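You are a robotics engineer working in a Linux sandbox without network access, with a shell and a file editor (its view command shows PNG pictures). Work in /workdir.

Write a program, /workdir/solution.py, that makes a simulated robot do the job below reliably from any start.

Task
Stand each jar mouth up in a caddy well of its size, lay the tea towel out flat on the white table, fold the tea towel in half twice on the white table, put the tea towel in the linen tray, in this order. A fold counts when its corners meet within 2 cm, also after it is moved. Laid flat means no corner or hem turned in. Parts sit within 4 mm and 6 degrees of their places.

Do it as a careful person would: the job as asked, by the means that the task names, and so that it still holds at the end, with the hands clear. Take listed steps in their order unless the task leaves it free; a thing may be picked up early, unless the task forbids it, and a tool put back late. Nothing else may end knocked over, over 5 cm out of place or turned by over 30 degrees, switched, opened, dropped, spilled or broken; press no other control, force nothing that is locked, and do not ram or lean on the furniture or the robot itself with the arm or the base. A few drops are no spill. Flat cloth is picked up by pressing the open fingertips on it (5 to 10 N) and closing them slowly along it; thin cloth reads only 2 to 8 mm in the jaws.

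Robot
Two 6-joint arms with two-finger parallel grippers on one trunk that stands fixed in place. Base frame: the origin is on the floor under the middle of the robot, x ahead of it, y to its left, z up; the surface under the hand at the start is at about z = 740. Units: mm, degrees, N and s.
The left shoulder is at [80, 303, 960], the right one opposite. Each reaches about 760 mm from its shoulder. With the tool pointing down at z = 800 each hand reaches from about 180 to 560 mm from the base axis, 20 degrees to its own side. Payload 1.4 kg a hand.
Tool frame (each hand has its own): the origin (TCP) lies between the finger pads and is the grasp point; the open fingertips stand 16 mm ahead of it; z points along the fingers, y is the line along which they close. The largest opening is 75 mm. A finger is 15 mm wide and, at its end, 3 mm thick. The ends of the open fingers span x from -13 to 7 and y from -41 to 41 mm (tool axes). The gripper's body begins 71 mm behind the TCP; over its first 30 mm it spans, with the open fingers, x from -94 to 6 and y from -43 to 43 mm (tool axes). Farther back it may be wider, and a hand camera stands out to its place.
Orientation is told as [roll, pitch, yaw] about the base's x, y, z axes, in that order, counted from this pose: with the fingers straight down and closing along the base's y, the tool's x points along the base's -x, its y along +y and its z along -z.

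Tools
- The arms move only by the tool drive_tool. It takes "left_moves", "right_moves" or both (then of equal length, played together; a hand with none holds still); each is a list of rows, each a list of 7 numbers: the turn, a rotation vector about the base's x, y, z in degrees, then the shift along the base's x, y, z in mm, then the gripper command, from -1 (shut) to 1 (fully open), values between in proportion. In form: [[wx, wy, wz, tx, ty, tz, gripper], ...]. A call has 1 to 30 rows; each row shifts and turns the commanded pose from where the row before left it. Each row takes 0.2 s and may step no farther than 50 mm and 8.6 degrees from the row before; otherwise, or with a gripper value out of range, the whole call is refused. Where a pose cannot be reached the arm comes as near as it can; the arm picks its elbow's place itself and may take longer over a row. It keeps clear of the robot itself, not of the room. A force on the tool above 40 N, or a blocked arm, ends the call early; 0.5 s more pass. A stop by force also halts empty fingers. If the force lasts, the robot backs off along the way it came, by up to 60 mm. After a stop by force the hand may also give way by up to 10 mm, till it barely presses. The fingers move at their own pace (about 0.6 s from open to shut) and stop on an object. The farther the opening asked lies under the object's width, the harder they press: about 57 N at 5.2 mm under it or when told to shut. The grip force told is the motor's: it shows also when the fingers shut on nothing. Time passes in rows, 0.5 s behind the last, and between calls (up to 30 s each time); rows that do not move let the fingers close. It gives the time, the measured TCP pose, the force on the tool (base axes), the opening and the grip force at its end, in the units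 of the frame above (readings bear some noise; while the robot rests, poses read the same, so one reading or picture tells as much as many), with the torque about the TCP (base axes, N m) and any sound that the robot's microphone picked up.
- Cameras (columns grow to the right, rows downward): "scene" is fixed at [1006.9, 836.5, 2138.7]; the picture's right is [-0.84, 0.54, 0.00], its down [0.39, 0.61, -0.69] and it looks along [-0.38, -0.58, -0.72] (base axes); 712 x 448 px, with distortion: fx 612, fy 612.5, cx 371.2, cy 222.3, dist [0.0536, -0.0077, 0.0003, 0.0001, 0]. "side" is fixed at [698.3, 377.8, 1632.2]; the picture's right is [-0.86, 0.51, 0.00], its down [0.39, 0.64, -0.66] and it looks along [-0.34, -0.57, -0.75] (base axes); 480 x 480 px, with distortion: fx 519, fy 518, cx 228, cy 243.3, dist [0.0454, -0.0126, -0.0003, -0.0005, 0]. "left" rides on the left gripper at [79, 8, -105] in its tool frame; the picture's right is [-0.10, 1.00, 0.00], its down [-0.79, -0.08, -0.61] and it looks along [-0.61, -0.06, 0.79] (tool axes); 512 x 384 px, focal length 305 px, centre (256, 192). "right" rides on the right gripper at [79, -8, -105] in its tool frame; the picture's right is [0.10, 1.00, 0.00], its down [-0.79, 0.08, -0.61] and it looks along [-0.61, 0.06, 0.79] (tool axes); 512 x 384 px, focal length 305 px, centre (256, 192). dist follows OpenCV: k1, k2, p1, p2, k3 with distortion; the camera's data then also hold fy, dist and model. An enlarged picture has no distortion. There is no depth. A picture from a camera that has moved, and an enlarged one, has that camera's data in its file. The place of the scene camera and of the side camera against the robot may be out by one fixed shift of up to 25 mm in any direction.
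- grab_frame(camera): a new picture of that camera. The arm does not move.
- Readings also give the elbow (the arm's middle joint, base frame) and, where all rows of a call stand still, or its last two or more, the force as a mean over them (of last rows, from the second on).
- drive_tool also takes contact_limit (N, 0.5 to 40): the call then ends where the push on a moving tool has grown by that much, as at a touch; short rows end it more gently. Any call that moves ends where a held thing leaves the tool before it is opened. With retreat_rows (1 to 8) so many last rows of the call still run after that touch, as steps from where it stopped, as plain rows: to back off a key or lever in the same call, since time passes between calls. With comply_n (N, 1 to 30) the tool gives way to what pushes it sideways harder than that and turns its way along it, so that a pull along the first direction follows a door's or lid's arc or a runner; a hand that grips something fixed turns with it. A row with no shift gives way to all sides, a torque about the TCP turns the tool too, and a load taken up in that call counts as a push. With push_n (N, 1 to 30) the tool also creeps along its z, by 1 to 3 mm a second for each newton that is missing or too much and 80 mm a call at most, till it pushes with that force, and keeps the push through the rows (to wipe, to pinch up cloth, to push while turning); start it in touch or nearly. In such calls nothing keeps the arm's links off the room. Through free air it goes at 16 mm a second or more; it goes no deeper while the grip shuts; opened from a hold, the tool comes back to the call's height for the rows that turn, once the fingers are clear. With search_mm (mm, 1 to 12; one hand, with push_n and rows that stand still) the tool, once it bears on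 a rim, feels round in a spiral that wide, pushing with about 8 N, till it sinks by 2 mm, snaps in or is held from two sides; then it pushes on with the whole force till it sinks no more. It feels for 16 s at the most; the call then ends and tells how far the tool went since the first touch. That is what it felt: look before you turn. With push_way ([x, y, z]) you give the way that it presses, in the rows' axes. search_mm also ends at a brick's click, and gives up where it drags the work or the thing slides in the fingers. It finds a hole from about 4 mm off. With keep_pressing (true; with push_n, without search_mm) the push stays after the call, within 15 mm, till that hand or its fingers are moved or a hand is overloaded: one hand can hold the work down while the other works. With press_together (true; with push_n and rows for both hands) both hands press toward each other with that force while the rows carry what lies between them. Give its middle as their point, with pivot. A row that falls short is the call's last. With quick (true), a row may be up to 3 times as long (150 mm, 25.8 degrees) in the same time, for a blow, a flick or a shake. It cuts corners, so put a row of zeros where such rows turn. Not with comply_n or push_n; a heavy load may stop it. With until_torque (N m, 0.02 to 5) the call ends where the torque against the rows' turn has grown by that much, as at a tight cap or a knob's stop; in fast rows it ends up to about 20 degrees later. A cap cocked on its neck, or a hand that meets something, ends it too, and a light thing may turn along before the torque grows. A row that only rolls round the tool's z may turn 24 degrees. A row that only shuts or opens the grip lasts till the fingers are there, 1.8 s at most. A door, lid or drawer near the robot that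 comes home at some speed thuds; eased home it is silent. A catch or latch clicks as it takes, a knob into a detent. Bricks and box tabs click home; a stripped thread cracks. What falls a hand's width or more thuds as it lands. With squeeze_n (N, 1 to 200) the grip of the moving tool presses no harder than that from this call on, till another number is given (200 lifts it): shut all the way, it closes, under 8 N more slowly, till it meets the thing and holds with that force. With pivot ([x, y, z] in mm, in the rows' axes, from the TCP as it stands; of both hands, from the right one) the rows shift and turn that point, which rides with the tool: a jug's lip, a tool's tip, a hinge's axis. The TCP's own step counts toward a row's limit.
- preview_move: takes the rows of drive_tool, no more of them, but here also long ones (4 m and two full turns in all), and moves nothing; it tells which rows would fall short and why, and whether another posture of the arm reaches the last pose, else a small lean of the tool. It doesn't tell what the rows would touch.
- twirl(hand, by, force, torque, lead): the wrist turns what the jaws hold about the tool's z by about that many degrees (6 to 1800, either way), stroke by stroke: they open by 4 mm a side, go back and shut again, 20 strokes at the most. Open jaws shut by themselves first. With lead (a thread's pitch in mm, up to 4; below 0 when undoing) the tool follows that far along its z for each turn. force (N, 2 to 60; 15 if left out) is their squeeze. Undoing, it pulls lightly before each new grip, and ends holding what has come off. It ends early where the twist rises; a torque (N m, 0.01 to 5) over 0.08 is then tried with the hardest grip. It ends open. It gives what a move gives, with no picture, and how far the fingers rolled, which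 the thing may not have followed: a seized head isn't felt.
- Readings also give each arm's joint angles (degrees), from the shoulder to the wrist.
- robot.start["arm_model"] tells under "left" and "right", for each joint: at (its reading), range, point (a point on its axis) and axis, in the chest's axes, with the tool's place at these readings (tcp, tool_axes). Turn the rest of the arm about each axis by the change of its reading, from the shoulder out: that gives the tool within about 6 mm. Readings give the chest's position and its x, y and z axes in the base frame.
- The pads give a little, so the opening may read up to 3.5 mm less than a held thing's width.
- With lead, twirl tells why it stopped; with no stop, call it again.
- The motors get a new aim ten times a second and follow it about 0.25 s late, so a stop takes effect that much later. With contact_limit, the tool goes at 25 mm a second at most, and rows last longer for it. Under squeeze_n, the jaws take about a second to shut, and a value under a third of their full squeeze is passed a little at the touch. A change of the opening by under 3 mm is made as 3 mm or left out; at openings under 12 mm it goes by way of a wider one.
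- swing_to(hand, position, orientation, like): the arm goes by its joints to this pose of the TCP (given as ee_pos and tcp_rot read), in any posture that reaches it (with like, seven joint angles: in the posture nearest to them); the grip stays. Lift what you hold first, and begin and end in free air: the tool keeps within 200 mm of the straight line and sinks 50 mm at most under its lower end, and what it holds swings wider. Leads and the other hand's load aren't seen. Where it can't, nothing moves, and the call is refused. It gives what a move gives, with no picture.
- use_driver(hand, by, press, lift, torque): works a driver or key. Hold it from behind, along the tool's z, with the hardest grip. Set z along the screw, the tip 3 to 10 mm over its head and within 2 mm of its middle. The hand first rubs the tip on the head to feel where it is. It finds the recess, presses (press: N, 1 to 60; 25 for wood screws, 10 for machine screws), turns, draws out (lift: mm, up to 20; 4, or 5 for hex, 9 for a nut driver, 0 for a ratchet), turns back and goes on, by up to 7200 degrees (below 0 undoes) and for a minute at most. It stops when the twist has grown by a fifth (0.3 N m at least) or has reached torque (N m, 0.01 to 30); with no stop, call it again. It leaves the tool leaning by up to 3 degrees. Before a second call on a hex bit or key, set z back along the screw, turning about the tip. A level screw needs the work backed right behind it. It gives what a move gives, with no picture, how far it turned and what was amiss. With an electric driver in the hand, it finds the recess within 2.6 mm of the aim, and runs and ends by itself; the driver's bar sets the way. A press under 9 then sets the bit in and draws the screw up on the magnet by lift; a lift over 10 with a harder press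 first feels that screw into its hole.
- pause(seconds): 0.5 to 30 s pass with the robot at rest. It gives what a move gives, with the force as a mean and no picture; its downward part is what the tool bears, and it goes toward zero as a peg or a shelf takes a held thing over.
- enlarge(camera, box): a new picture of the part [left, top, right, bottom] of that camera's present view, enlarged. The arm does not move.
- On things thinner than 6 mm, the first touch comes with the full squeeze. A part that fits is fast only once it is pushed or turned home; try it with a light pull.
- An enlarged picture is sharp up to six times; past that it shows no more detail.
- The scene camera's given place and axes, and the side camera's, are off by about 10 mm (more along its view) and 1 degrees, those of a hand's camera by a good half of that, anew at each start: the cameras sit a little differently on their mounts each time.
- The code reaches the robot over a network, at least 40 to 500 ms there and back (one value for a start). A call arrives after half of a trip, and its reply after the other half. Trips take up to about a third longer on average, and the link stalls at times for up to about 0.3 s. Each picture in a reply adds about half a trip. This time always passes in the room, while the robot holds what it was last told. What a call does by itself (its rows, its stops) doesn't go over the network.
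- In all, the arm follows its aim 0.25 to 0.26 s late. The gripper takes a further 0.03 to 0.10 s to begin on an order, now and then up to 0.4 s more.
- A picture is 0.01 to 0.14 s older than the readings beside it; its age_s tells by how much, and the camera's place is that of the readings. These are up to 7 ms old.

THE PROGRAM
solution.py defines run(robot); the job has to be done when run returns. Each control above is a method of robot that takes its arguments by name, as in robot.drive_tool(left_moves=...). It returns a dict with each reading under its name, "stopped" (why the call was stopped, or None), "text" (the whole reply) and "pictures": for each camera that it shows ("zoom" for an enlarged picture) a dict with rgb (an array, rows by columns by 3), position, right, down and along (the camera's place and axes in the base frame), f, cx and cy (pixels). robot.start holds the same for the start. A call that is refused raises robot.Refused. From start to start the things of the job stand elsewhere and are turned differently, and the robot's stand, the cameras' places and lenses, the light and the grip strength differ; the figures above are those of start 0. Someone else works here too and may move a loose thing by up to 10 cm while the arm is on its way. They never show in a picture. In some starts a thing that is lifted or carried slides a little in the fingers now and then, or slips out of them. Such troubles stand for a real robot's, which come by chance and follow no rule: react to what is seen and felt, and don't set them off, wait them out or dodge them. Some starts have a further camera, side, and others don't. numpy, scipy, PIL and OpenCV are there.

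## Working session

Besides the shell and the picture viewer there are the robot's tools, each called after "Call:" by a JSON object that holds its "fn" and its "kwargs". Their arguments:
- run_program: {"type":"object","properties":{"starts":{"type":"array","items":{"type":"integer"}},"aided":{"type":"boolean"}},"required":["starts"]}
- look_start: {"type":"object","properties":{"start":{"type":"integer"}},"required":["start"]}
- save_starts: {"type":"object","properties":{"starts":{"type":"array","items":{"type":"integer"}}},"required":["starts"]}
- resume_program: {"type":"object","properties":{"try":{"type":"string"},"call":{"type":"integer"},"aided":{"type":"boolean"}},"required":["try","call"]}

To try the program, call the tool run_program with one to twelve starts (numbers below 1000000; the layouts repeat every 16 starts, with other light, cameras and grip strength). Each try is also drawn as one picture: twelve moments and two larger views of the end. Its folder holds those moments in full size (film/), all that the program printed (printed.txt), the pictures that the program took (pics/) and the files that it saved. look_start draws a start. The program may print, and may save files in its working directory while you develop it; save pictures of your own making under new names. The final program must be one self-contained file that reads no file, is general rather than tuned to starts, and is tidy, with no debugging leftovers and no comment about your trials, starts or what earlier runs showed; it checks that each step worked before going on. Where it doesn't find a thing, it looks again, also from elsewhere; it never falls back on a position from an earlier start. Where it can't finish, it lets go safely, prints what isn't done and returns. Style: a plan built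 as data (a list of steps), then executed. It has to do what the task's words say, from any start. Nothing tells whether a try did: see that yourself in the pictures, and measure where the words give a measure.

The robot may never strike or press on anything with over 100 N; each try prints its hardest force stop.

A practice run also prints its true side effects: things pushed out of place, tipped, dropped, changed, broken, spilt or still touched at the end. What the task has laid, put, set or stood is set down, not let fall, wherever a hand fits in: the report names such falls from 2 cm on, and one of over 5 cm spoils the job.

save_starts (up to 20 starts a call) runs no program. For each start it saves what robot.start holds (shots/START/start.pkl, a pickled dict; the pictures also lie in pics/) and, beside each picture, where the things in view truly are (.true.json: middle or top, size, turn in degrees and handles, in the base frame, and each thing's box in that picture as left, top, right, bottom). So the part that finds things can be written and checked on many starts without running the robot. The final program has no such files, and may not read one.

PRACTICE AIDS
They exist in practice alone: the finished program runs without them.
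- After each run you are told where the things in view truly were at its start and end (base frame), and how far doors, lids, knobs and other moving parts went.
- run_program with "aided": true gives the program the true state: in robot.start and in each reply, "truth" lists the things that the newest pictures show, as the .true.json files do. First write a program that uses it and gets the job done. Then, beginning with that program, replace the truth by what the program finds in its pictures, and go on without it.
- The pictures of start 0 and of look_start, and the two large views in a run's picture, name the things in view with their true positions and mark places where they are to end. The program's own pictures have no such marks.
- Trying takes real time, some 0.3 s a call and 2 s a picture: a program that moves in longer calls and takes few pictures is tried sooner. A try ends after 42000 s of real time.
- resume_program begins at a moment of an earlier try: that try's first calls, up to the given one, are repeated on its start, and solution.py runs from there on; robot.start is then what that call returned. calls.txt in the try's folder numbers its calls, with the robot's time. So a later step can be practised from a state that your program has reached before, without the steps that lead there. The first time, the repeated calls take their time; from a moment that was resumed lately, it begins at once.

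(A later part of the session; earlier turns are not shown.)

```bash
cd /workdir && cat > dev/truth.py <<'E'
import json,pickle
def things(i):
    seen={}
    for c in ['scene','side','right','left']:
        try: L=json.load(open(f'/workdir/shots/{i}/pics/000_{c}.true.json'))['things']
        except FileNotFoundError: continue
        for t in L:
            t.pop('box',None)
            seen[json.dumps(t)]=t
    return list(seen.values())
if __name__=='__main__':
  for i in range(16):
    d=pickle.load(open(f'shots/{i}/start.pkl','rb'))
    print('==',i,d['right_ee_pos'],d['left_ee_pos'],d['pictures']['scene']['position'], d['pictures']['side']['position'])
    for t in things(i):
        if 'centre' not in t: print('  ??',t)
        elif 'jar' in t['name'] and 'caddy' not in t['name']: print('  ',t['name'][:5],t['centre'],t['size'][1:],t['tilt'],end=';')
        elif 'towel' in t['name']: print('\n   towel',t['centre'],t['own_corners'],t['top_z'],t['lies_open'])
        else: print('  ',*list(t.values())[:4])
E
python3 dev/truth.py | sed 's/\.0\b//g'
```

```text
== 0 [278.1, -316.7, 962.7] [316, 347.1, 958.7] [1006.9  836.5 2138.7] [ 698.3  377.8 1632.2]
   jar caddy [533, -22, 757] [80, 286, 34] -138
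   small [554, -207, 773] [42, 66] 0;   small [418, -56, 773] [42, 66] 0;   large [567, -358, 787] [56, 94] 0;   large [333, -165, 787] [56, 94] 0;
   towel [337, -373, 763] [[355, -356, 741], [214, -416, 763], [297, -378, 802], [461, -342, 741]] 802 0.23
   linen tray [26, -528, 752] [215, 255, 25] -135
== 1 [320.4, -90.2, 964.8] [334.6, 211.2, 964.6] [  702.7 -1072.8  1754.8] [ 665.   787.6 1541.1]
   jar caddy [563, 397, 757] [80, 286, 34] -108
   small [315, 358, 773] [42, 66] 0;   small [332, 94, 773] [42, 66] 0;   large [498, 188, 787] [56, 94] 0;   large [415, 139, 787] [56, 94] 0;
   towel [500, -30, 761] [[495, -18, 745], [471, -165, 755], [515, -67, 799], [549, 115, 741]] 799 0.24
  ?? {'name': 'white table', 'top': [542, -35, 740], 'size': [910, 560], 'yaw': 90}
  ?? {'name': 'tray', 'top': [442, -355, 744], 'size': [209, 249], 'yaw': -90}
   linen tray [442, -355, 752] [215, 255, 25] -90
== 2 [320.2, -92.5, 965.2] [292.6, 161.2, 1006.9] [ 470.8 1073.9 1679.6] [   20.5 -1052.6  1681.3]
   jar caddy [388, 342, 757] [80, 286, 34] 92
   small [615, 170, 773] [42, 66] 0;   small [284, 156, 773] [42, 66] 0;   large [714, 223, 787] [56, 94] 0;   large [373, 167, 787] [56, 94] 0;
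   towel [504, -32, 761] [[509, 8, 741], [428, -138, 760], [465, -54, 798], [590, 75, 741]] 801 0.24
  ?? {'name': 'white table', 'top': [492, -35, 740], 'size': [910, 560], 'yaw': 90}
  ?? {'name': 'tray', 'top': [392, -355, 744], 'size': [209, 249], 'yaw': -90}
   linen tray [392, -355, 752] [215, 255, 25] -90
== 3 [267.5, -39.6, 965] [234.2, 492.3, 961.6] [ 650.8 -664.6 1683.3] [ 376.1  580.2 1748.9]
   jar caddy [454, 357, 757] [80, 286, 34] 86
   small [707, 265, 773] [42, 66] 0;   small [464, 206, 773] [42, 66] 0;   large [567, 248, 787] [56, 94] 0;   large [391, 79, 787] [56, 94] 0;
   towel [543, -67, 764] [[541, -45, 741], [496, -157, 764], [516, -87, 823], [559, 83, 741]] 823 0.22
  ?? {'name': 'white table', 'top': [542, -35, 740], 'size': [910, 560], 'yaw': 90}
  ?? {'name': 'tray', 'top': [442, -355, 744], 'size': [209, 249], 'yaw': -90}
   linen tray [442, -355, 752] [215, 255, 25] -90
== 4 [259.9, -89.7, 1020.5] [252.9, 472, 985.2] [ 659.1 -870.2 1511.1] [ 686.2  830.8 1455.7]
   jar caddy [452, 300, 757] [80, 286, 34] -90
   small [565, 141, 773] [42, 66] 0;   small [347, 211, 773] [42, 66] 0;   large [668, 85, 787] [56, 94] 0;   large [395, 97, 787] [56, 94] 0;
   towel [509, -115, 758] [[502, -95, 743], [425, -222, 767], [550, -180, 765], [556, 28, 741]] 805 0.27
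  ?? {'name': 'white table', 'top': [542, -85, 740], 'size': [910, 560], 'yaw': 90}
  ?? {'name': 'tray', 'top': [442, -405, 744], 'size': [209, 249], 'yaw': -90}
== 5 [310.1, -118.6, 996.9] [273, 455.3, 962.3] [ 535.6 -964.3 1456.8] [  593.8 -1601.8  1846.5]
   jar caddy [436, 262, 757] [80, 286, 34] -91
   small [424, 127, 773] [42, 66] 0;   small [323, 125, 773] [42, 66] 0;   large [650, 43, 787] [56, 94] 0;   large [344, 44, 787] [56, 94] 0;
   towel [447, -171, 760] [[466, -151, 741], [368, -294, 755], [400, -192, 792], [543, -88, 741]] 793 0.24
  ?? {'name': 'white table', 'top': [492, -135, 740], 'size': [910, 560], 'yaw': 90}
  ?? {'name': 'tray', 'top': [392, -455, 744], 'size': [209, 249], 'yaw': -90}
   linen tray [392, -455, 752] [215, 255, 25] -90
== 6 [255.2, -90.3, 997.6] [336.4, 205.5, 965] [   79.4 -1147.1  1649.8] [ 388.4 1115.  1650. ]
   jar caddy [455, 346, 757] [80, 286, 34] 117
   small [626, 186, 773] [42, 66] 0;   small [253, 321, 773] [42, 66] 0;   large [604, 61, 787] [56, 94] 0;   large [440, 172, 787] [56, 94] 0;
   towel [485, -101, 760] [[476, -88, 741], [487, -232, 765], [465, -139, 780], [490, 55, 741]] 806 0.24
  ?? {'name': 'white table', 'top': [492, -85, 740], 'size': [910, 560], 'yaw': 90}
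  ?? {'name': 'tray', 'top': [392, -405, 744], 'size': [209, 249], 'yaw': -90}
   linen tray [392, -405, 752] [215, 255, 25] -90
== 7 [315.6, -107.7, 964.7] [296.9, 153.7, 964.9] [ 653.3  785.1 1527.8] [ 244.5 1407.7 1966.2]
   jar caddy [360, 380, 757] [80, 286, 34] -68
   small [442, 229, 773] [42, 66] 0;   small [265, 150, 773] [42, 66] 0;   large [555, 117, 787] [56, 94] 0;   large [334, 50, 787] [56, 94] 0;
   towel [494, -107, 763] [[516, -93, 741], [402, -201, 763], [466, -108, 798], [593, -44, 741]] 803 0.23
  ?? {'name': 'white table', 'top': [492, -85, 740], 'size': [910, 560], 'yaw': 90}
  ?? {'name': 'tray', 'top': [392, -405, 744], 'size': [209, 249], 'yaw': -90}
   linen tray [392, -405, 752] [215, 255, 25] -90
== 8 [265.8, -68.9, 996.3] [287.8, 173.5, 1024.4] [ 377.7 -889.9 1549.9] [ 662.1  510.6 1763. ]
   jar caddy [425, 351, 757] [80, 286, 34] -107
   small [497, 137, 773] [42, 66] 0;   small [636, 160, 773] [42, 66] 0;   large [287, 123, 787] [56, 94] 0;   large [386, 136, 787] [56, 94] 0;
   towel [384, -96, 760] [[383, -91, 741], [334, -211, 765], [375, -130, 787], [427, 15, 743]] 796 0.25
  ?? {'name': 'white table', 'top': [492, -85, 740], 'size': [910, 560], 'yaw': 90}
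  ?? {'name': 'tray', 'top': [392, -405, 744], 'size': [209, 249], 'yaw': -90}
   linen tray [392, -405, 752] [215, 255, 25] -90
== 9 [268.2, -53.1, 999.5] [355.6, 253.9, 964.8] [ 563.2 -755.8 1593.9] [-453.9 1169.7 1895.2]
   jar caddy [341, 380, 757] [80, 286, 34] -100
   small [348, 146, 773] [42, 66] 0;   small [639, 257, 773] [42, 66] 0;   large [497, 218, 787] [56, 94] 0;   large [301, 229, 787] [56, 94] 0;
   towel [419, -26, 761] [[428, -3, 743], [353, -140, 756], [407, -29, 787], [479, 79, 741]] 801 0.23
  ?? {'name': 'white table', 'top': [442, -35, 740], 'size': [910, 560], 'yaw': 90}
  ?? {'name': 'tray', 'top': [342, -355, 744], 'size': [209, 249], 'yaw': -90}
   linen tray [342, -355, 752] [215, 255, 25] -90
== 10 [265.6, -65, 1002.3] [281.1, 182.9, 997.4] [  560.3 -1140.7  1682.5] [ 296.1 1503.9 1904.9]
   jar caddy [369, 406, 757] [80, 286, 34] -54
   small [363, 144, 773] [42, 66] 0;   small [292, 236, 773] [42, 66] 0;   large [615, 221, 787] [56, 94] 0;   large [274, 146, 787] [56, 94] 0;
   towel [481, -52, 760] [[504, -45, 741], [428, -164, 746], [460, -77, 789], [547, 46, 742]] 799 0.22
  ?? {'name': 'white table', 'top': [492, -35, 740], 'size': [910, 560], 'yaw': 90}
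  ?? {'name': 'tray', 'top': [392, -355, 744], 'size': [209, 249], 'yaw': -90}
   linen tray [392, -355, 752] [215, 255, 25] -90
== 11 [265.8, 47.6, 966.4] [157.5, 549.2, 961.6] [ 238.8 1124.7 1439.9] [ 648.5 1792.5 1829.2]
   jar caddy [423, 720, 757] [80, 286, 34] -101
   small [590, 592, 773] [42, 66] 0;   small [389, 367, 773] [42, 66] 0;   large [483, 574, 787] [56, 94] 0;   large [337, 562, 787] [56, 94] 0;
   towel [476, 243, 761] [[476, 262, 741], [484, 99, 770], [439, 230, 796], [493, 400, 742]] 802 0.25
  ?? {'name': 'white table', 'top': [542, 265, 740], 'size': [910, 560], 'yaw': 90}
  ?? {'name': 'tray', 'top': [442, -55, 744], 'size': [209, 249], 'yaw': -90}
   linen tray [442, -55, 752] [215, 255, 25] -90
== 12 [269, -50.4, 1003.6] [333.4, 213.5, 964.4] [ 564.9  766.8 1616.4] [ 172.1 1322.6 2120.6]
   jar caddy [451, 399, 757] [80, 286, 34] 128
   small [354, 231, 773] [42, 66] 0;   small [248, 309, 773] [42, 66] 0;   large [596, 129, 787] [56, 94] 0;   large [217, 225, 787] [56, 94] 0;
   towel [383, -74, 760] [[394, -41, 741], [314, -182, 764], [353, -101, 794], [453, 28, 741]] 795 0.23
  ?? {'name': 'white table', 'top': [442, -35, 740], 'size': [910, 560], 'yaw': 90}
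   linen tray [342, -355, 752] [215, 255, 25] -90
== 13 [273.3, -381.8, 1014.7] [317.3, 347.2, 962.1] [ 639.2  443.2 1620. ] [ 822.4  813.6 2269.3]
   jar caddy [608, -57, 757] [80, 286, 34] -145
   small [547, -184, 773] [42, 66] 0;   small [411, -172, 773] [42, 66] 0;   large [427, -33, 787] [56, 94] 0;   large [275, -242, 787] [56, 94] 0;
   towel [332, -340, 761] [[343, -320, 741], [201, -398, 766], [316, -359, 786], [453, -282, 741]] 797 0.24
  ?? {'name': 'white table', 'top': [358, -408, 740], 'size': [910, 560], 'yaw': 45}
  ?? {'name': 'tray', 'top': [61, -564, 744], 'size': [209, 249], 'yaw': -135}
   linen tray [61, -564, 752] [215, 255, 25] -135
== 14 [321.4, -82.2, 965.8] [291.4, 161.9, 1000.9] [ 504.3  617.7 1672. ] [ 650.1 -660.3 1670.8]
   jar caddy [445, 368, 757] [80, 286, 34] -95
   small [413, 204, 773] [42, 66] 0;   small [320, 217, 773] [42, 66] 0;   large [642, 230, 787] [56, 94] 0;   large [315, 99, 787] [56, 94] 0;
   towel [394, -52, 760] [[412, -37, 741], [339, -176, 762], [375, -86, 785], [458, 71, 741]] 799 0.25
  ?? {'name': 'white table', 'top': [492, -35, 740], 'size': [910, 560], 'yaw': 90}
  ?? {'name': 'tray', 'top': [392, -355, 744], 'size': [209, 249], 'yaw': -90}
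   linen tray [392, -355, 752] [215, 255, 25] -90
== 15 [315.5, -110.5, 965.6] [310.8, 116.1, 965.2] [ 146.1 -938.5 1463.4] [   -8.4 -1557.8  1856.6]
   jar caddy [320, 333, 757] [80, 286, 34] 52
   small [307, 114, 773] [42, 66] 0;   small [216, 122, 773] [42, 66] 0;   large [560, 179, 787] [56, 94] 0;   large [233, 26, 787] [56, 94] 0;
   towel [350, -144, 759] [[339, -132, 744], [276, -260, 759], [318, -159, 792], [438, -34, 741]] 795 0.26
  ?? {'name': 'white table', 'top': [392, -135, 740], 'size': [910, 560], 'yaw': 90}
  ?? {'name': 'tray', 'top': [292, -455, 744], 'size': [209, 249], 'yaw': -90}
   linen tray [292, -455, 752] [215, 255, 25] -90
```

```bash
cd /workdir
python3 -c "
import cv2,numpy as np
ims=[cv2.imread(f'shots/{i}/pics/000_{c}.png') for i in (2,8,10) for c in ('right','left')]
cv2.imwrite('view/a.png',np.vstack([np.hstack(ims[0::2]),np.hstack(ims[1::2])]))
"
```

```text
(no output)
```

View /workdir/view/a.png

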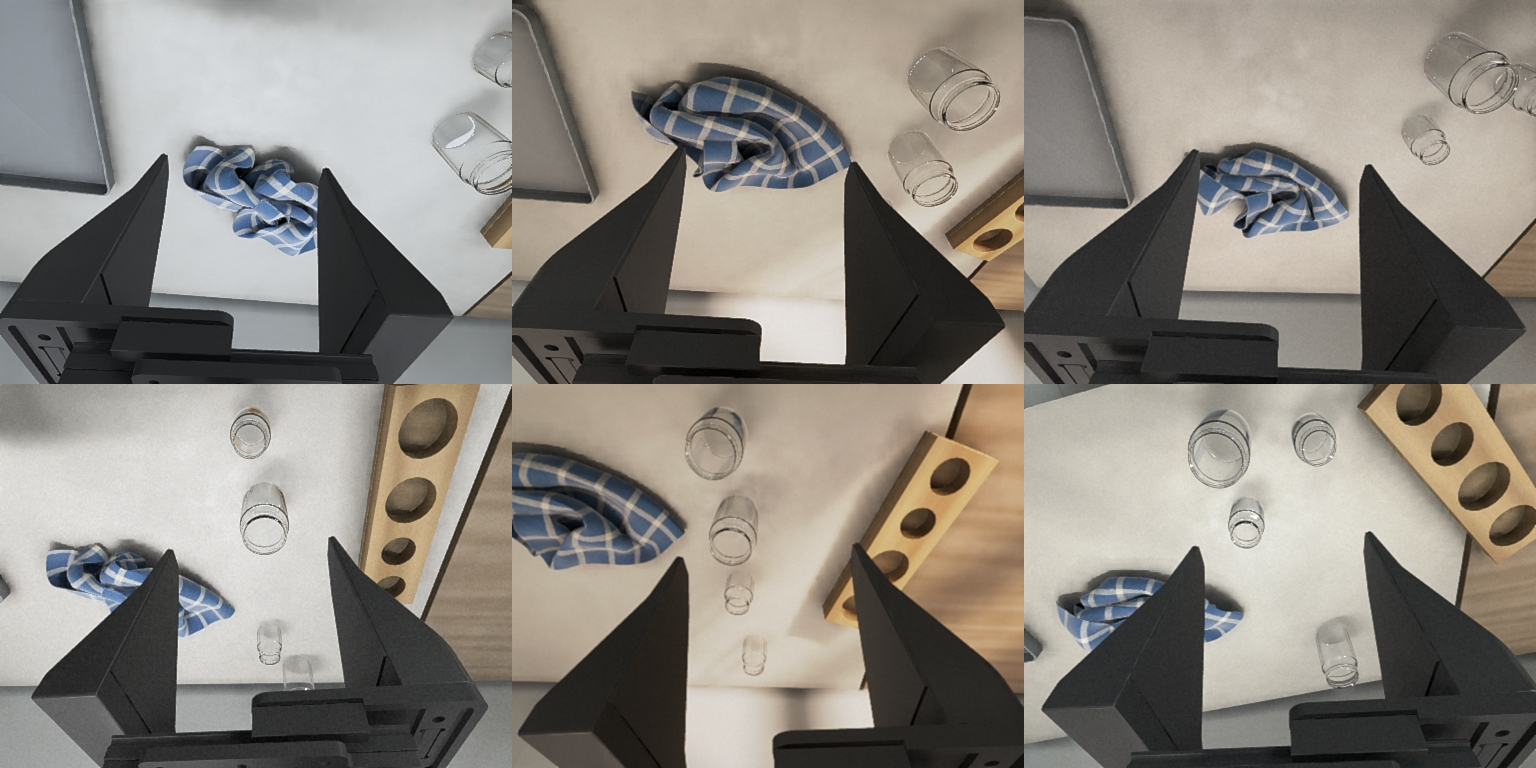

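```bash
cd /workdir && cat > solution.py <<'E'
import numpy as np, time, pickle, os, sys
from scipy.spatial.transform import Rotation as Rot
def run(robot):
    print(os.getcwd(), sys.version, os.cpu_count())
    log=[]
    def call(name,**k):
        t=time.time()
        try:
            r=getattr(robot,name)(**k)
        except robot.Refused as e:
            print(name,'refused',e); return None
        print(name,'%.1fs'%(time.time()-t),r.get('time'),r.get('stopped'),list(r.get('pictures',{})),r.get('left_ee_pos'),r.get('left_tcp_rot'),r.get('left_ft_force'),r.get('left_width'))
        log.append((name,k,r)); return r
    print([t for t in robot.start['truth'] if 'towel' in t['name']])
    print(robot.start['left_ee_pos'],robot.start['left_tcp_rot'])
    r=call('drive_tool',left_moves=[[0,0,0,0,0,0,1]]); print(r['text']); print(r.keys())
    r=call('drive_tool',left_moves=[[0,0,0,0,0,0,1]])
    for i in range(4): r=call('drive_tool',left_moves=[[0,0,0,0,0,2,1]])
    for i in range(4): r=call('drive_tool',left_moves=[[0,0,0,0,0,-2,1]])
    for i in range(4): r=call('drive_tool',left_moves=[[0,0,0,0,2,0,1]])
    for i in range(4): r=call('drive_tool',left_moves=[[0,0,0,0,-2,0,1]])
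    for i in range(2):
        r=call('drive_tool',left_moves=[[0,0,0,20,0,0,1]]*5)
        r=call('drive_tool',left_moves=[[0,0,0,-20,0,0,1]]*5)
    r=call('preview_move',left_moves=[[0,0,0,100,0,0,1]]*5); print(r['text'])
    r=call('grab_frame',camera='left'); print(r['text'], r.keys())
    r=call('grab_frame',camera='scene')
    r=call('enlarge',camera='scene',box=[200,120,480,400]); print(r['text'],{k:(v if k!='rgb' else v.shape) for k,v in r['pictures']['zoom'].items()})
    r=call('enlarge',camera='left',box=[200,0,330,190]); print(r['text'],{k:(v if k!='rgb' else v.shape) for k,v in r['pictures']['zoom'].items()})
    r=call('drive_tool',left_moves=[[0,0,0,0,0,0,-1]])
    r=call('grab_frame',camera='left')
    r=call('swing_to',hand='left',position=[400,100,1000],orientation=[0,-20,-30]); print(r['text'])
    r=call('pause',seconds=5); print(r['text'])
    pickle.dump(log,open('log.pkl','wb'))
E
```

```text
(no output)
```

Call:
{"fn": "run_program", "kwargs": {"starts": [2], "aided": true}}

```text
start 2: the program ran to its end; ended at 40 s after 31 calls; force stops 0; side effects: none; picture: runs/002_start2/film.png
truly, at the start (base frame, mm): jar caddy middle [388.0, 342.0, 757.0], turned 92.0 degrees; small washed jar middle [615.0, 170.0, 773.0], turned -111.0 degrees; small washed jar middle [284.0, 156.0, 773.0], turned 18.0 degrees; large washed jar middle [714.0, 223.0, 787.0], turned -6.0 degrees; large washed jar middle [373.0, 167.0, 787.0], turned 144.0 degrees; tea towel middle [504.0, -32.0, 761.0], its own corners [[509.0, 8.0, 741.0], [428.0, -138.0, 760.0], [465.0, -54.0, 798.0], [590.0, 75.0, 741.0]], 24% lying open; white table top [492.0, -35.0, 740.0], turned 90.0 degrees; tray top [392.0, -355.0, 744.0], turned -90.0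 degrees; linen tray middle [392.0, -355.0, 752.0], turned -90.0 degrees
truly, at the end (base frame, mm): jar caddy middle [388.0, 342.0, 757.0], turned 92.0 degrees; small washed jar middle [615.0, 170.0, 773.0], turned -111.0 degrees; small washed jar middle [284.0, 156.0, 773.0], turned 18.0 degrees; large washed jar middle [714.0, 223.0, 787.0], turned -6.0 degrees; large washed jar middle [373.0, 167.0, 787.0], turned 144.0 degrees; tea towel middle [504.0, -32.0, 761.0], its own corners [[509.0, 8.0, 741.0], [428.0, -138.0, 760.0], [465.0, -54.0, 798.0], [590.0, 75.0, 741.0]], 24% lying open; white table top [492.0, -35.0, 740.0], turned 90.0 degrees; tray top [392.0, -355.0, 744.0], turned -90.0 degrees; linen tray middle [392.0, -355.0, 752.0], turned -90.0 degrees
aken', 'truth', 'pictures'])
grab_frame 1.9s None None ['scene'] None None None None
enlarge 2.5s None None ['zoom'] None None None None
1.61 times; it has an f, cx and cy of its own {'position': array([ 470.8, 1073.9, 1679.6]), 'right': array([-0.9988,  0.0486,  0.    ]), 'down': array([ 0.032 ,  0.6587, -0.7517]), 'along': array([-0.0365, -0.7508, -0.6595]), 'f': 985.6, 'cx': 405.7, 'cy': 164.4, 'age_s': 0.085, 'rgb': (449, 712, 3)}
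enlarge 1.5s None None ['zoom'] None None None None
2.02 times; it has an f, cx and cy of its own {'position': array([ 204.6,  169.5, 1110.1]), 'right': array([0.1067, 0.9943, 0.0042]), 'down': array([ 0.7906, -0.0874,  0.606 ]), 'along': array([ 0.6029, -0.0613, -0.7954]), 'f': 615.9, 'cx': 237.8, 'cy': 388.0, 'age_s': 0.021, 'rgb': (384, 512, 3)}
drive_tool 2.5s 31.8 None [] [283.2, 162.4, 1004.5] [0.2, 0.2, -0.7] [2.8, -0.3, 2.0] 0.0
grab_frame 1.1s None None ['left'] None None None None
swing_to 2.5s 33.8 None [] [384.9, 108.0, 996.5] [-1.2, -16.6, -25.1] [-1.6, 1.2, -2.3] 0.0
time: 33.8
left_ee_pos: [384.9, 108.0, 996.5]
left_tcp_rot: [-1.2, -16.6, -25.1]
left_ft_force: [-1.6, 1.2, -2.3]
left_torque: [0.07, 0.11, 0.01]
left_width: 0.0
left_grip_force: 38.7
left_joint angles: [30.1, 17.5, 0.0, 79.9, 65.9, 90.2, 4.9]
left_elbow: [146.1, 249.9, 1212.0]
right_ee_pos: [320.2, -92.5, 965.2]
right_tcp_rot: [0.1, -0.5, 0.8]
right_ft_force: [-0.8, 0.6, -0.3]
right_torque: [-0.02, 0.0, -0.04]
right_width: 74.9
right_grip_force: 0.0
right_joint angles: [34.4, 20.9, 0.0, 83.0, 75.6, 90.2, 33.6]
right_elbow: [154.0, -235.0, 1206.9]
chest position: [0.1, 0.1, 960.1]
chest axes: [[1.0, 0.0, -0.0001], [0.0, 1.0, 0.0], [0.0001, 0.0, 1.0]]
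pause 8.3s 39.7 None [] [394.4, 105.7, 998.9] [-0.1, -18.9, -29.2] [-1.8, 1.2, -1.8] 0.0
time: 39.7
left_ee_pos: [394.4, 105.7, 998.9]
left_tcp_rot: [-0.1, -18.9, -29.2]
left_ft_force: [-1.8, 1.2, -1.8]
left_mean force: [-2.69, 1.87, -1.71]
left_torque: [0.06, 0.0, 0.06]
left_width: 0.0
left_grip_force: 38.5
left_joint angles: [30.2, 17.6, 0.0, 79.5, 64.0, 90.2, 1.0]
left_elbow: [146.1, 249.9, 1212.0]
right_ee_pos: [320.2, -92.6, 965.2]
right_tcp_rot: [0.1, -0.5, 0.8]
right_ft_force: [-0.8, 0.1, 0.9]
right_mean force: [-0.07, 0.0, 0.08]
right_torque: [0.0, -0.02, 0.03]
right_width: 74.9
right_grip_force: 0.1
right_joint angles: [34.4, 20.9, 0.0, 83.0, 75.6, 90.2, 33.6]
right_elbow: [154.0, -235.0, 1206.9]
chest position: [-0.0, 0.1, 960.1]
chest axes: [[1.0, 0.0, 0.0], [0.0, 1.0, 0.0], [0.0, 0.0, 1.0]]
```

```bash
cd /workdir; ls runs runs/002_start2 runs/002_start2/*/; head -c 7000 runs/002_start2/printed.txt | grep -v '^right_\|^chest'; head -5 runs/002_start2/calls.txt
```

```text
runs:
002_start2

runs/002_start2:
calls.txt
film
film.png
log.pkl
pics
printed.txt
solution.py

runs/002_start2/film/:
00_0s.png
01_6s.png
02_6s.png
03_11s.png
04_17s.png
05_22s.png
06_22s.png
07_27s.png
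08_29s.png
09_40s.png
10_40s.png
11_40s.png

runs/002_start2/pics/:
000_left.json
000_left.png
000_right.json
000_right.png
000_scene.json
000_scene.png
000_side.json
000_side.png
029_left.json
029_left.png
030_scene.json
030_scene.png
031_zoom.json
031_zoom.png
032_zoom.json
032_zoom.png
034_left.json
034_left.png
/workdir/runs/002_start2 3.13.15 (main, Aug  5 2026, 12:25:43) [GCC 15.3.0] 2
[{'name': 'tea towel', 'centre': [504.0, -32.0, 761.0], 'corners': [[428.0, -138.0, 760.0], [460.0, -153.0, 765.0], [610.0, 37.0, 752.0], [564.0, 114.0, 741.0]], 'top_z': 801.0, 'own_corners': [[509.0, 8.0, 741.0], [428.0, -138.0, 760.0], [465.0, -54.0, 798.0], [590.0, 75.0, 741.0]], 'lies_open': 0.24}]
[292.6, 161.2, 1006.9] [-0.1, -0.3, -0.5]
drive_tool 1.6s 1.0 None [] [292.8, 161.1, 1006.9] [-0.1, -0.3, -0.5] [0.6, 0.1, -0.3] 74.9
time: 1.0
left_ee_pos: [292.8, 161.1, 1006.9]
left_tcp_rot: [-0.1, -0.3, -0.5]
left_ft_force: [0.6, 0.1, -0.3]
left_mean force: [-0.02, 0.43, -0.31]
left_torque: [0.02, 0.02, -0.02]
left_width: 74.9
left_grip_force: 0.1
left_joint angles: [26.8, 8.2, 0.0, 89.6, 81.9, 90.1, 26.3]
left_elbow: [111.0, 274.0, 1220.8]
left joints allow a turn about the tool's z of: [150.0, -90.0]
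dict_keys(['stopped', 'text', 'time', 'left_ee_pos', 'left_tcp_rot', 'left_ft_force', 'left_mean force', 'left_torque', 'left_width', 'left_grip_force', 'left_joint angles', 'left_elbow', 'right_ee_pos', 'right_tcp_rot', 'right_ft_force', 'right_mean force', 'right_torque', 'right_width', 'right_grip_force', 'right_joint angles', 'right_elbow', "left joints allow a turn about the tool's z of", 'chest position', 'chest axes', 'truth', 'pictures'])
drive_tool 1.8s 2.1 None [] [292.8, 161.1, 1006.9] [-0.1, -0.3, -0.5] [0.9, 0.3, 0.4] 74.9
drive_tool 1.6s 3.2 None [] [292.5, 161.2, 1007.0] [0.0, -0.3, -0.5] [-0.2, 0.2, -1.2] 74.9
drive_tool 1.8s 4.4 None [] [292.4, 161.3, 1007.1] [0.0, -0.3, -0.5] [-0.6, -0.1, -0.8] 74.9
drive_tool 2.0s 5.5 None [] [291.2, 161.8, 1007.4] [0.1, 0.0, -0.5] [-2.1, 0.8, -2.5] 74.9
drive_tool 2.4s 6.7 None [] [292.1, 161.7, 1011.3] [0.0, -0.2, -0.4] [-1.8, 1.7, -1.5] 74.9
drive_tool 2.0s 7.7 None [] [291.8, 161.5, 1011.4] [0.0, -0.2, -0.5] [-1.4, 0.5, -0.6] 74.9
drive_tool 1.8s 8.9 None [] [291.8, 161.2, 1011.5] [0.0, -0.2, -0.5] [-1.1, 0.1, -1.3] 74.9
drive_tool 1.8s 10.0 None [] [292.1, 161.2, 1011.3] [0.0, -0.3, -0.5] [0.3, 0.1, 0.8] 74.9
drive_tool 2.0s 11.1 None [] [292.7, 161.0, 1011.0] [-0.1, -0.4, -0.5] [1.1, -1.4, 1.3] 74.9
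drive_tool 2.1s 12.2 None [] [292.6, 161.7, 1009.6] [-0.1, -0.3, -0.3] [1.4, -2.3, 1.4] 74.9
drive_tool 1.5s 13.3 None [] [292.4, 162.8, 1008.9] [0.0, -0.2, -0.3] [1.0, -0.9, 2.0] 74.9
drive_tool 1.7s 14.4 None [] [292.6, 164.8, 1008.1] [0.1, 0.0, -0.3] [2.2, 0.3, 1.4] 74.9
drive_tool 1.7s 15.5 None [] [292.4, 166.9, 1007.1] [0.2, 0.2, -0.3] [1.6, -1.5, 1.5] 74.9
drive_tool 1.6s 16.6 None [] [292.3, 166.7, 1007.1] [0.2, 0.2, -0.3] [1.7, -0.4, 1.0] 74.9
drive_tool 2.2s 17.7 None [] [291.9, 165.9, 1007.2] [0.2, 0.3, -0.5] [1.2, 0.1, 0.9] 74.9
drive_tool 1.8s 18.8 None [] [291.7, 165.5, 1007.2] [0.2, 0.3, -0.6] [0.2, 1.1, -0.2] 74.9
drive_tool 1.6s 19.9 None [] [291.1, 164.5, 1007.1] [0.2, 0.3, -0.6] [-0.5, -0.1, 0.6] 74.9
drive_tool 2.9s 21.9 None [] [382.0, 159.0, 1006.0] [-0.3, -1.3, -0.1] [-4.7, 0.6, -2.2] 74.9
drive_tool 3.2s 23.7 None [] [282.6, 163.4, 1006.3] [0.4, 0.7, -1.1] [1.7, 0.0, 1.4] 74.9
drive_tool 3.0s 25.6 None [] [382.9, 158.9, 1006.0] [-0.5, -1.7, 0.1] [-3.7, 1.5, -1.6] 74.9
drive_tool 2.9s 27.5 None [] [282.5, 163.4, 1005.4] [0.5, 0.7, -1.1] [1.9, -1.4, 1.4] 74.9
preview_move 1.3s None None [] None None None None
left hand would fall short: row 2, 3, 4, 5 (row 2: joint 4 at its end (1 is at the shoulder); short by 91.0 mm and 0.0 degrees; no clear posture reaches the last pose from here)
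grab_frame 1.4s None None ['left'] None None None None
taken dict_keys(['stopped', 'text', 'taken', 'truth', 'pictures'])
grab_frame 1.9s None None ['scene'] None None None None
enlarge 2.5s None None ['zoom'] None None None None
1.61 times; it has an f, cx and cy of its own {'position': array([ 470.8, 1073.9, 1679.6]), 'right': array([-0.9988,  0.0486,  0.    ]), 'down': array([ 0.032 ,  0.6587, -0.7517]), 'along': array([-0.0365, -0.7508, -0.6595]), 'f': 985.6, 'cx': 405.7, 'cy': 164.4, 'age_s': 0.085, 'rgb': (449, 712, 3)}
enlarge 1.5s None None ['zoom'] None None None None
2.02 times; it has an f, cx and cy of its own {'position': array([ 204.6,  169.5, 1110.1]), 'right': array([0.1067, 0.9943, 0.0042]), 'down': array([ 0.7906, -0.0874,  0.606 ]), 'along': array([ 0.6029, -0.0613, -0.7954]), 'f': 615.9, 'cx': 237.8, 'cy': 388.0, 'age_s': 0.021, 'rgb': (384, 512, 3)}
drive_tool 2.5s 31.8 None [] [283.2, 162.4, 1004.5] [0.2, 0.2, -0.7] [2.8, -0.3, 2.0] 0.0
grab_frame 1.1s None None ['left'] None None None None
swing_to 2.5s 33.8 None [] [384.9, 108.0, 996.5] [-1.2, -16.6, -25.1] [-1.6, 1.2, -2.3] 0.0
time: 33.8
left_ee_pos: [384.9, 108.0, 996.5]
left_tcp_rot: [-1.2, -16.6, -25.1]
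left_ft_force: [-1.6, 1.2, -2.3]
left_torque: [0.07, 0.11, 0.01]
left_width: 0.0
left_grip_force: 38.7
left_joint angles: [30.1, 17.5, 0.0, 79.9, 65.9, 90.2, 4.9]
left_elbow: [146.1, 249.9, 1212.0]
pause 8.3s 39.7 None [] [394.4, 105.7, 998.9] [-0.1, -18.9, -29.2] [-1.8, 1.2, -1.8] 0.0
time: 39.7
left_ee_pos: [394.4, 105.7, 998.9]
left_tcp_rot: [-0.1, -18.9, -29.2]
left_ft_force: [-1.8, 1.2, -1.8]
left_mean force: [-2.69, 1.87, -1.71]
left_torque: [0.06, 0.0, 0.06]
left_width: 0.0
left_grip_force: 38.5
left_joint angles: [30.2, 17.6, 0.0, 79.5, 64.0, 90.2, 1.0]
left_elbow: [146.1, 249.9, 1212.0]
1 1.0 s drive_tool
2 2.1 s drive_tool
3 3.2 s drive_tool
4 4.4 s drive_tool
5 5.5 s drive_tool
```

```bash
cd /workdir
python3 -c "
import pickle
L=pickle.load(open('runs/002_start2/log.pkl','rb'))
for n,k,r in L:
    if n in('grab_frame',): print(n,k,r['truth'][:2], r['pictures'][k['camera']].keys())
for n,k,r in L:
    if n=='drive_tool': print(r['left_joint angles'],r['left_torque'])
"; cat shots/2/pics/000_left.true.json
```

```text
grab_frame {'camera': 'left'} [{'name': 'jar caddy', 'centre': [388.0, 342.0, 757.0], 'size': [80.0, 286.0, 34.0], 'yaw': 92.0, 'tilt': 0, 'foot_top_z': [740.0, 774.0]}, {'name': 'small washed jar', 'centre': [615.0, 170.0, 773.0], 'size': [42.0, 42.0, 66.0], 'yaw': -111.0, 'tilt': 0, 'foot_top_z': [740.0, 806.0]}] dict_keys(['position', 'right', 'down', 'along', 'f', 'cx', 'cy', 'age_s', 'rgb'])
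grab_frame {'camera': 'scene'} [{'name': 'jar caddy', 'centre': [388.0, 342.0, 757.0], 'size': [80.0, 286.0, 34.0], 'yaw': 92.0, 'tilt': 0, 'foot_top_z': [740.0, 774.0]}, {'name': 'small washed jar', 'centre': [615.0, 170.0, 773.0], 'size': [42.0, 42.0, 66.0], 'yaw': -111.0, 'tilt': 0, 'foot_top_z': [740.0, 806.0]}] dict_keys(['position', 'right', 'down', 'along', 'f', 'cx', 'cy', 'fy', 'dist', 'model', 'age_s', 'rgb'])
grab_frame {'camera': 'left'} [{'name': 'jar caddy', 'centre': [388.0, 342.0, 757.0], 'size': [80.0, 286.0, 34.0], 'yaw': 92.0, 'tilt': 0, 'foot_top_z': [740.0, 774.0]}, {'name': 'small washed jar', 'centre': [615.0, 170.0, 773.0], 'size': [42.0, 42.0, 66.0], 'yaw': -111.0, 'tilt': 0, 'foot_top_z': [740.0, 806.0]}] dict_keys(['position', 'right', 'down', 'along', 'f', 'cx', 'cy', 'age_s', 'rgb'])
[26.8, 8.2, 0.0, 89.6, 81.9, 90.1, 26.3] [0.02, 0.02, -0.02]
[26.8, 8.2, 0.0, 89.6, 81.9, 90.1, 26.3] [-0.01, 0.0, -0.01]
[26.8, 8.2, 0.0, 89.6, 81.9, 90.1, 26.3] [-0.01, 0.0, 0.05]
[26.8, 8.2, 0.0, 89.6, 82.0, 90.1, 26.3] [0.03, 0.0, 0.05]
[26.8, 8.2, 0.0, 89.5, 82.4, 90.1, 26.3] [0.0, -0.08, -0.02]
[26.7, 8.2, 0.0, 88.7, 83.0, 90.1, 26.3] [-0.02, -0.01, -0.01]
[26.8, 8.2, 0.0, 88.6, 83.0, 90.1, 26.3] [0.01, -0.04, 0.01]
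[26.9, 8.2, 0.0, 88.6, 83.0, 90.1, 26.3] [0.01, -0.03, -0.02]
[26.8, 8.2, 0.0, 88.6, 82.9, 90.1, 26.3] [0.01, 0.04, -0.03]
[26.8, 8.2, 0.0, 88.7, 82.7, 90.1, 26.3] [0.03, 0.04, 0.02]
[26.6, 8.2, 0.0, 89.0, 82.5, 90.1, 26.3] [0.03, 0.05, 0.05]
[26.5, 8.2, 0.0, 89.2, 82.5, 90.1, 26.2] [0.0, 0.03, 0.04]
[26.2, 8.1, 0.0, 89.5, 82.5, 90.1, 25.8] [-0.01, 0.05, 0.02]
[25.8, 8.1, 0.0, 89.7, 82.5, 90.1, 25.5] [0.03, 0.01, 0.04]
[25.8, 8.1, 0.0, 89.7, 82.5, 90.1, 25.5] [0.0, 0.04, 0.04]
[26.0, 8.1, 0.0, 89.7, 82.5, 90.1, 25.5] [0.0, 0.03, -0.02]
[26.1, 8.1, 0.0, 89.7, 82.5, 90.1, 25.6] [-0.02, 0.03, -0.01]
[26.4, 8.1, 0.0, 89.7, 82.5, 90.1, 25.7] [0.01, 0.04, -0.04]
[21.1, 27.0, 0.0, 64.9, 86.8, 90.2, 21.1] [-0.02, -0.06, 0.0]
[27.3, 7.1, 0.0, 91.1, 82.6, 90.1, 26.2] [0.04, 0.01, 0.01]
[21.1, 26.8, 0.0, 65.1, 86.4, 90.2, 21.1] [-0.02, -0.01, 0.0]
[27.4, 7.0, 0.0, 91.5, 82.4, 90.1, 26.2] [0.02, 0.0, -0.02]
[27.4, 6.7, 0.0, 92.0, 81.6, 90.1, 26.7] [0.01, 0.05, -0.01]
{"time_s": 0.0, "things": [{"name": "jar caddy", "centre": [388.0, 342.0, 757.0], "size": [80.0, 286.0, 34.0], "yaw": 92.0, "tilt": 0, "foot_top_z": [740.0, 774.0], "box": [358, 0, 481, 220]}, {"name": "small washed jar", "centre": [615.0, 170.0, 773.0], "size": [42.0, 42.0, 66.0], "yaw": -111.0, "tilt": 0, "foot_top_z": [740.0, 806.0], "box": [257, 237, 282, 281]}, {"name": "small washed jar", "centre": [284.0, 156.0, 773.0], "size": [42.0, 42.0, 66.0], "yaw": 18.0, "tilt": 0, "foot_top_z": [740.0, 806.0], "box": [230, 23, 271, 75]}, {"name": "large washed jar", "centre": [714.0, 223.0, 787.0], "size": [56.0, 56.0, 94.0], "yaw": -6.0, "tilt": 0, "foot_top_z": [740.0, 834.0], "box": [282, 271, 315, 307]}, {"name": "large washed jar", "centre": [373.0, 167.0, 787.0], "size": [56.0, 56.0, 94.0], "yaw": 144.0, "tilt": 0, "foot_top_z":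 [740.0, 834.0], "box": [240, 97, 289, 171]}, {"name": "tea towel", "centre": [504.0, -32.0, 761.0], "corners": [[428.0, -138.0, 760.0], [460.0, -153.0, 765.0], [610.0, 37.0, 752.0], [564.0, 114.0, 741.0]], "top_z": 801.0, "own_corners": [[509.0, 8.0, 741.0], [428.0, -138.0, 760.0], [465.0, -54.0, 798.0], [590.0, 75.0, 741.0]], "lies_open": 0.24, "box": [46, 160, 235, 253]}, {"name": "white table", "top": [492.0, -35.0, 740.0], "size": [910.0, 560.0], "yaw": 90.0}, {"name": "tray", "top": [392.0, -355.0, 744.0], "size": [209.0, 249.0], "yaw": -90.0}, {"name": "linen tray", "centre": [392.0, -355.0, 752.0], "size": [215.0, 255.0, 25.0], "yaw": -90.0, "tilt": 0, "foot_top_z": [740.0, 765.0], "box": [0, 190, 10, 219]}]}
```

```bash
cd /workdir && cat > dev/mont.py <<'E'
import cv2,numpy as np,sys
def mont(ims,cols,out,h=384):
    ims=[cv2.imread(i) if isinstance(i,str) else i for i in ims]
    ims=[cv2.resize(i,(round(i.shape[1]*h/i.shape[0]),h),interpolation=cv2.INTER_AREA) for i in ims]
    rows=[np.hstack(ims[k:k+cols]) for k in range(0,len(ims),cols)]
    W=max(r.shape[1] for r in rows)
    cv2.imwrite(out,np.vstack([np.pad(r,((0,0),(0,W-r.shape[1]),(0,0))) for r in rows]))
if __name__=='__main__':
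    mont(sys.argv[3:],int(sys.argv[1]),'/workdir/view/a.png',int(sys.argv[2]))
E
cd runs/002_start2/pics; python3 /workdir/dev/mont.py 3 448 031_zoom.png 032_zoom.png 034_left.png
```

```text
(no output)
```

View /workdir/view/a.png

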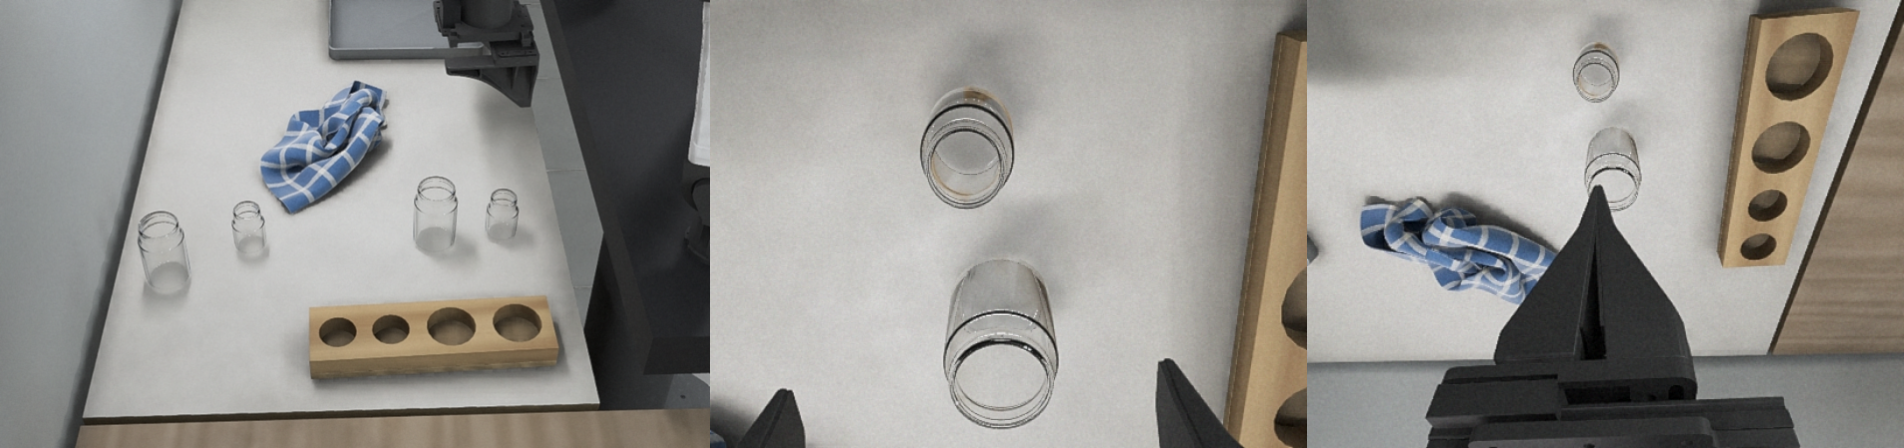

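```bash
cd /workdir && cat > dev/kin.py <<'E'
import numpy as np
from scipy.spatial.transform import Rotation
BASE={'left':np.array([60.,300.,960.]),'right':np.array([60.,-300.,960.])}
MIRROR={'left':np.array([-1,1,1,1,-1,-1.]),'right':np.ones(6)}
L0,L1,L2,L3,BEND=20.,264.,252.25,74.,np.radians(13.76)
TOOL=np.array([44.,0,166.4])
DOWN=np.diag([-1.,1.,-1.])
def rot(v): return Rotation.from_rotvec(v).as_matrix()
def rotvec(R): return Rotation.from_matrix(R).as_rotvec()
def rx(a): c,s=np.cos(a),np.sin(a); return np.array([[1,0,0],[0,c,-s],[0,s,c]])
def ry(a): c,s=np.cos(a),np.sin(a); return np.array([[c,0,s],[0,1,0],[-s,0,c]])
def rz(a): c,s=np.cos(a),np.sin(a); return np.array([[c,-s,0],[s,c,0],[0,0,1]])
def joints(r,h):
    q=np.delete(np.array(r[h+'_joint angles'],float),2); q[4]-=90
    return np.radians(q)*MIRROR[h]
def pose(r,h):
    return np.array(r[h+'_ee_pos'],float),Rotation.from_euler('xyz',r[h+'_tcp_rot'],degrees=True).as_matrix()@DOWN
def chain(h,q):
    A=rz(q[0]); p0=BASE[h]; p1=p0+A[:,0]*L0
    p2=p1+A@ry(q[1])[:,2]*L1
    p3=p2+A@ry(q[1]+q[2]-BEND)[:,2]*L2
    B=A@ry(q[1]+q[2]+q[3]); p4=p3+B[:,2]*L3
    C=B@rx(q[4]); R=C@rz(q[5])
    return np.array([p0,p1,p2,p3,p4,p4]),np.array([A[:,2],A[:,1],A[:,1],A[:,1],B[:,0],C[:,2]]),p4+R@TOOL,R
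def fk(h,q): return chain(h,q)[2:]
def jac(h,q):
    P,A,p,R=chain(h,q); return np.vstack([np.cross(A,p-P).T,A.T])
LO=np.radians([-148,-88,15,-88,-88,-118]);HI=np.radians([148,118,175,88,88,118])
def ik(h,p,R):
    w=p-R@TOOL-BASE[h]; q0=np.arctan2(w[1],w[0]); M=rz(-q0)@R
    q4=np.arcsin(np.clip(-M[1,2],-1,1)); phi=np.arctan2(M[0,2],M[2,2])%(2*np.pi); q5=np.arctan2(M[1,0],M[1,1])
    r=np.hypot(w[0],w[1])-L0-L3*np.sin(phi); z=w[2]-L3*np.cos(phi)
    c=(r*r+z*z-L1*L1-L2*L2)/(2*L1*L2)
    if abs(c)>1: return None
    e=np.arccos(c); q1=np.arctan2(r,z)-np.arctan2(L2*np.sin(e),L1+L2*c)
    q=np.array([q0,q1,e+BEND,phi-q1-e-BEND,q4,q5])
    return q if np.all((q>LO)&(q<HI)) else None
E
python3 -c "
import sys; sys.path.insert(0,'dev')
from kin import *
import pickle
np.set_printoptions(precision=2,suppress=True)
L=[r for n,k,r in pickle.load(open('runs/002_start2/log.pkl','rb')) if 'time' in r][-4:]+[pickle.load(open(f'shots/{i}/start.pkl','rb')) for i in (0,3,11,13)]
for r in L:
  for h in BASE:
    q=joints(r,h); p,R=pose(r,h); p2,R2=fk(h,q)
    print(h,p2-p,np.degrees(rotvec(R2@R.T)),np.degrees(ik(h,p,R)-q))
    if r['pictures']:
        c=r['pictures'][h]; print('   ',R.T@(c['position']-p),np.degrees(rotvec(R.T@np.array([c['right'],c['down'],c['along']]).T)),c['f'])
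"
```

```text
left [-0.38 -0.09 -0.03] [-0.01  0.06 -0.1 ] [ 0.04  0.01 -0.03 -0.03 -0.04 -0.06]
right [ 0.21 -0.39  0.02] [ 0.01 -0.03 -0.  ] [ 0.07  0.04 -0.04  0.03 -0.01  0.06]
left [ 0.   -0.04 -0.28] [0.02 0.02 0.  ] [ 0.01 -0.03 -0.04  0.03  0.01  0.01]
right [ 0.21 -0.39  0.02] [ 0.01 -0.03 -0.  ] [ 0.07  0.04 -0.04  0.03 -0.01  0.06]
left [-0.18  0.09  0.35] [-0.08 -0.02  0.1 ] [-0.03  0.1  -0.06  0.02 -0.04  0.08]
right [ 0.21 -0.39  0.02] [ 0.01 -0.03 -0.  ] [ 0.07  0.04 -0.04  0.03 -0.01  0.06]
left [-0.35 -0.34  0.31] [-0.04  0.02  0.04] [ 0.05  0.02  0.04 -0.06 -0.01  0.11]
right [ 0.21 -0.29  0.02] [ 0.01 -0.03 -0.  ] [ 0.05  0.03 -0.03  0.03 -0.01  0.05]
left [-0.   -0.11 -0.29] [ 0.05 -0.04 -0.  ] [ 0.05  0.04 -0.1   0.11  0.05  0.04]
    [  79.96    8.53 -104.54] [-28.45 -31.41  91.71] 304.7
right [0.05 0.05 0.23] [-0.01 -0.04 -0.  ] [-0.02  0.03  0.03 -0.02 -0.01 -0.02]
    [  79.47   -8.04 -104.81] [-30.53 -27.79  81.06] 304.7
left [ 0.24 -0.2   0.23] [ 0.08 -0.07 -0.1 ] [ 0.08  0.1  -0.05  0.05  0.01 -0.02]
    [  80.76    8.09 -104.9 ] [-28.53 -31.3   91.63] 304.7
right [ 0.22 -0.09  0.02] [ 0.04 -0.05 -0.1 ] [ 0.04  0.05 -0.05  0.06 -0.01 -0.06]
    [  79.27   -8.51 -104.84] [-30.65 -27.66  80.99] 304.7
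left [ 0.15  0.01 -0.32] [ 0.04 -0.   -0.  ] [ 0.04  0.01 -0.08  0.11  0.02  0.04]
    [  79.02    9.14 -104.53] [-28.5  -31.42  91.79] 304.7
right [ 0.11 -0.09 -0.55] [-0.1 -0.   0. ] [-0.   -0.08  0.   -0.   -0.06 -0.  ]
    [  79.7    -7.88 -104.49] [-30.51 -27.81  81.16] 304.7
left [-0.14  0.14  0.1 ] [ 0.07 -0.05 -0.  ] [ 0.    0.08 -0.06  0.04  0.06  0.  ]
    [  78.76    9.07 -105.11] [-28.47 -31.35  91.8 ] 304.7
right [ 0.25 -0.32  0.07] [-0.   -0.05  0.  ] [ 0.06 -0.03  0.06  0.02  0.01  0.06]
    [  79.56   -7.94 -104.63] [-30.53 -27.65  81.17] 304.7
```

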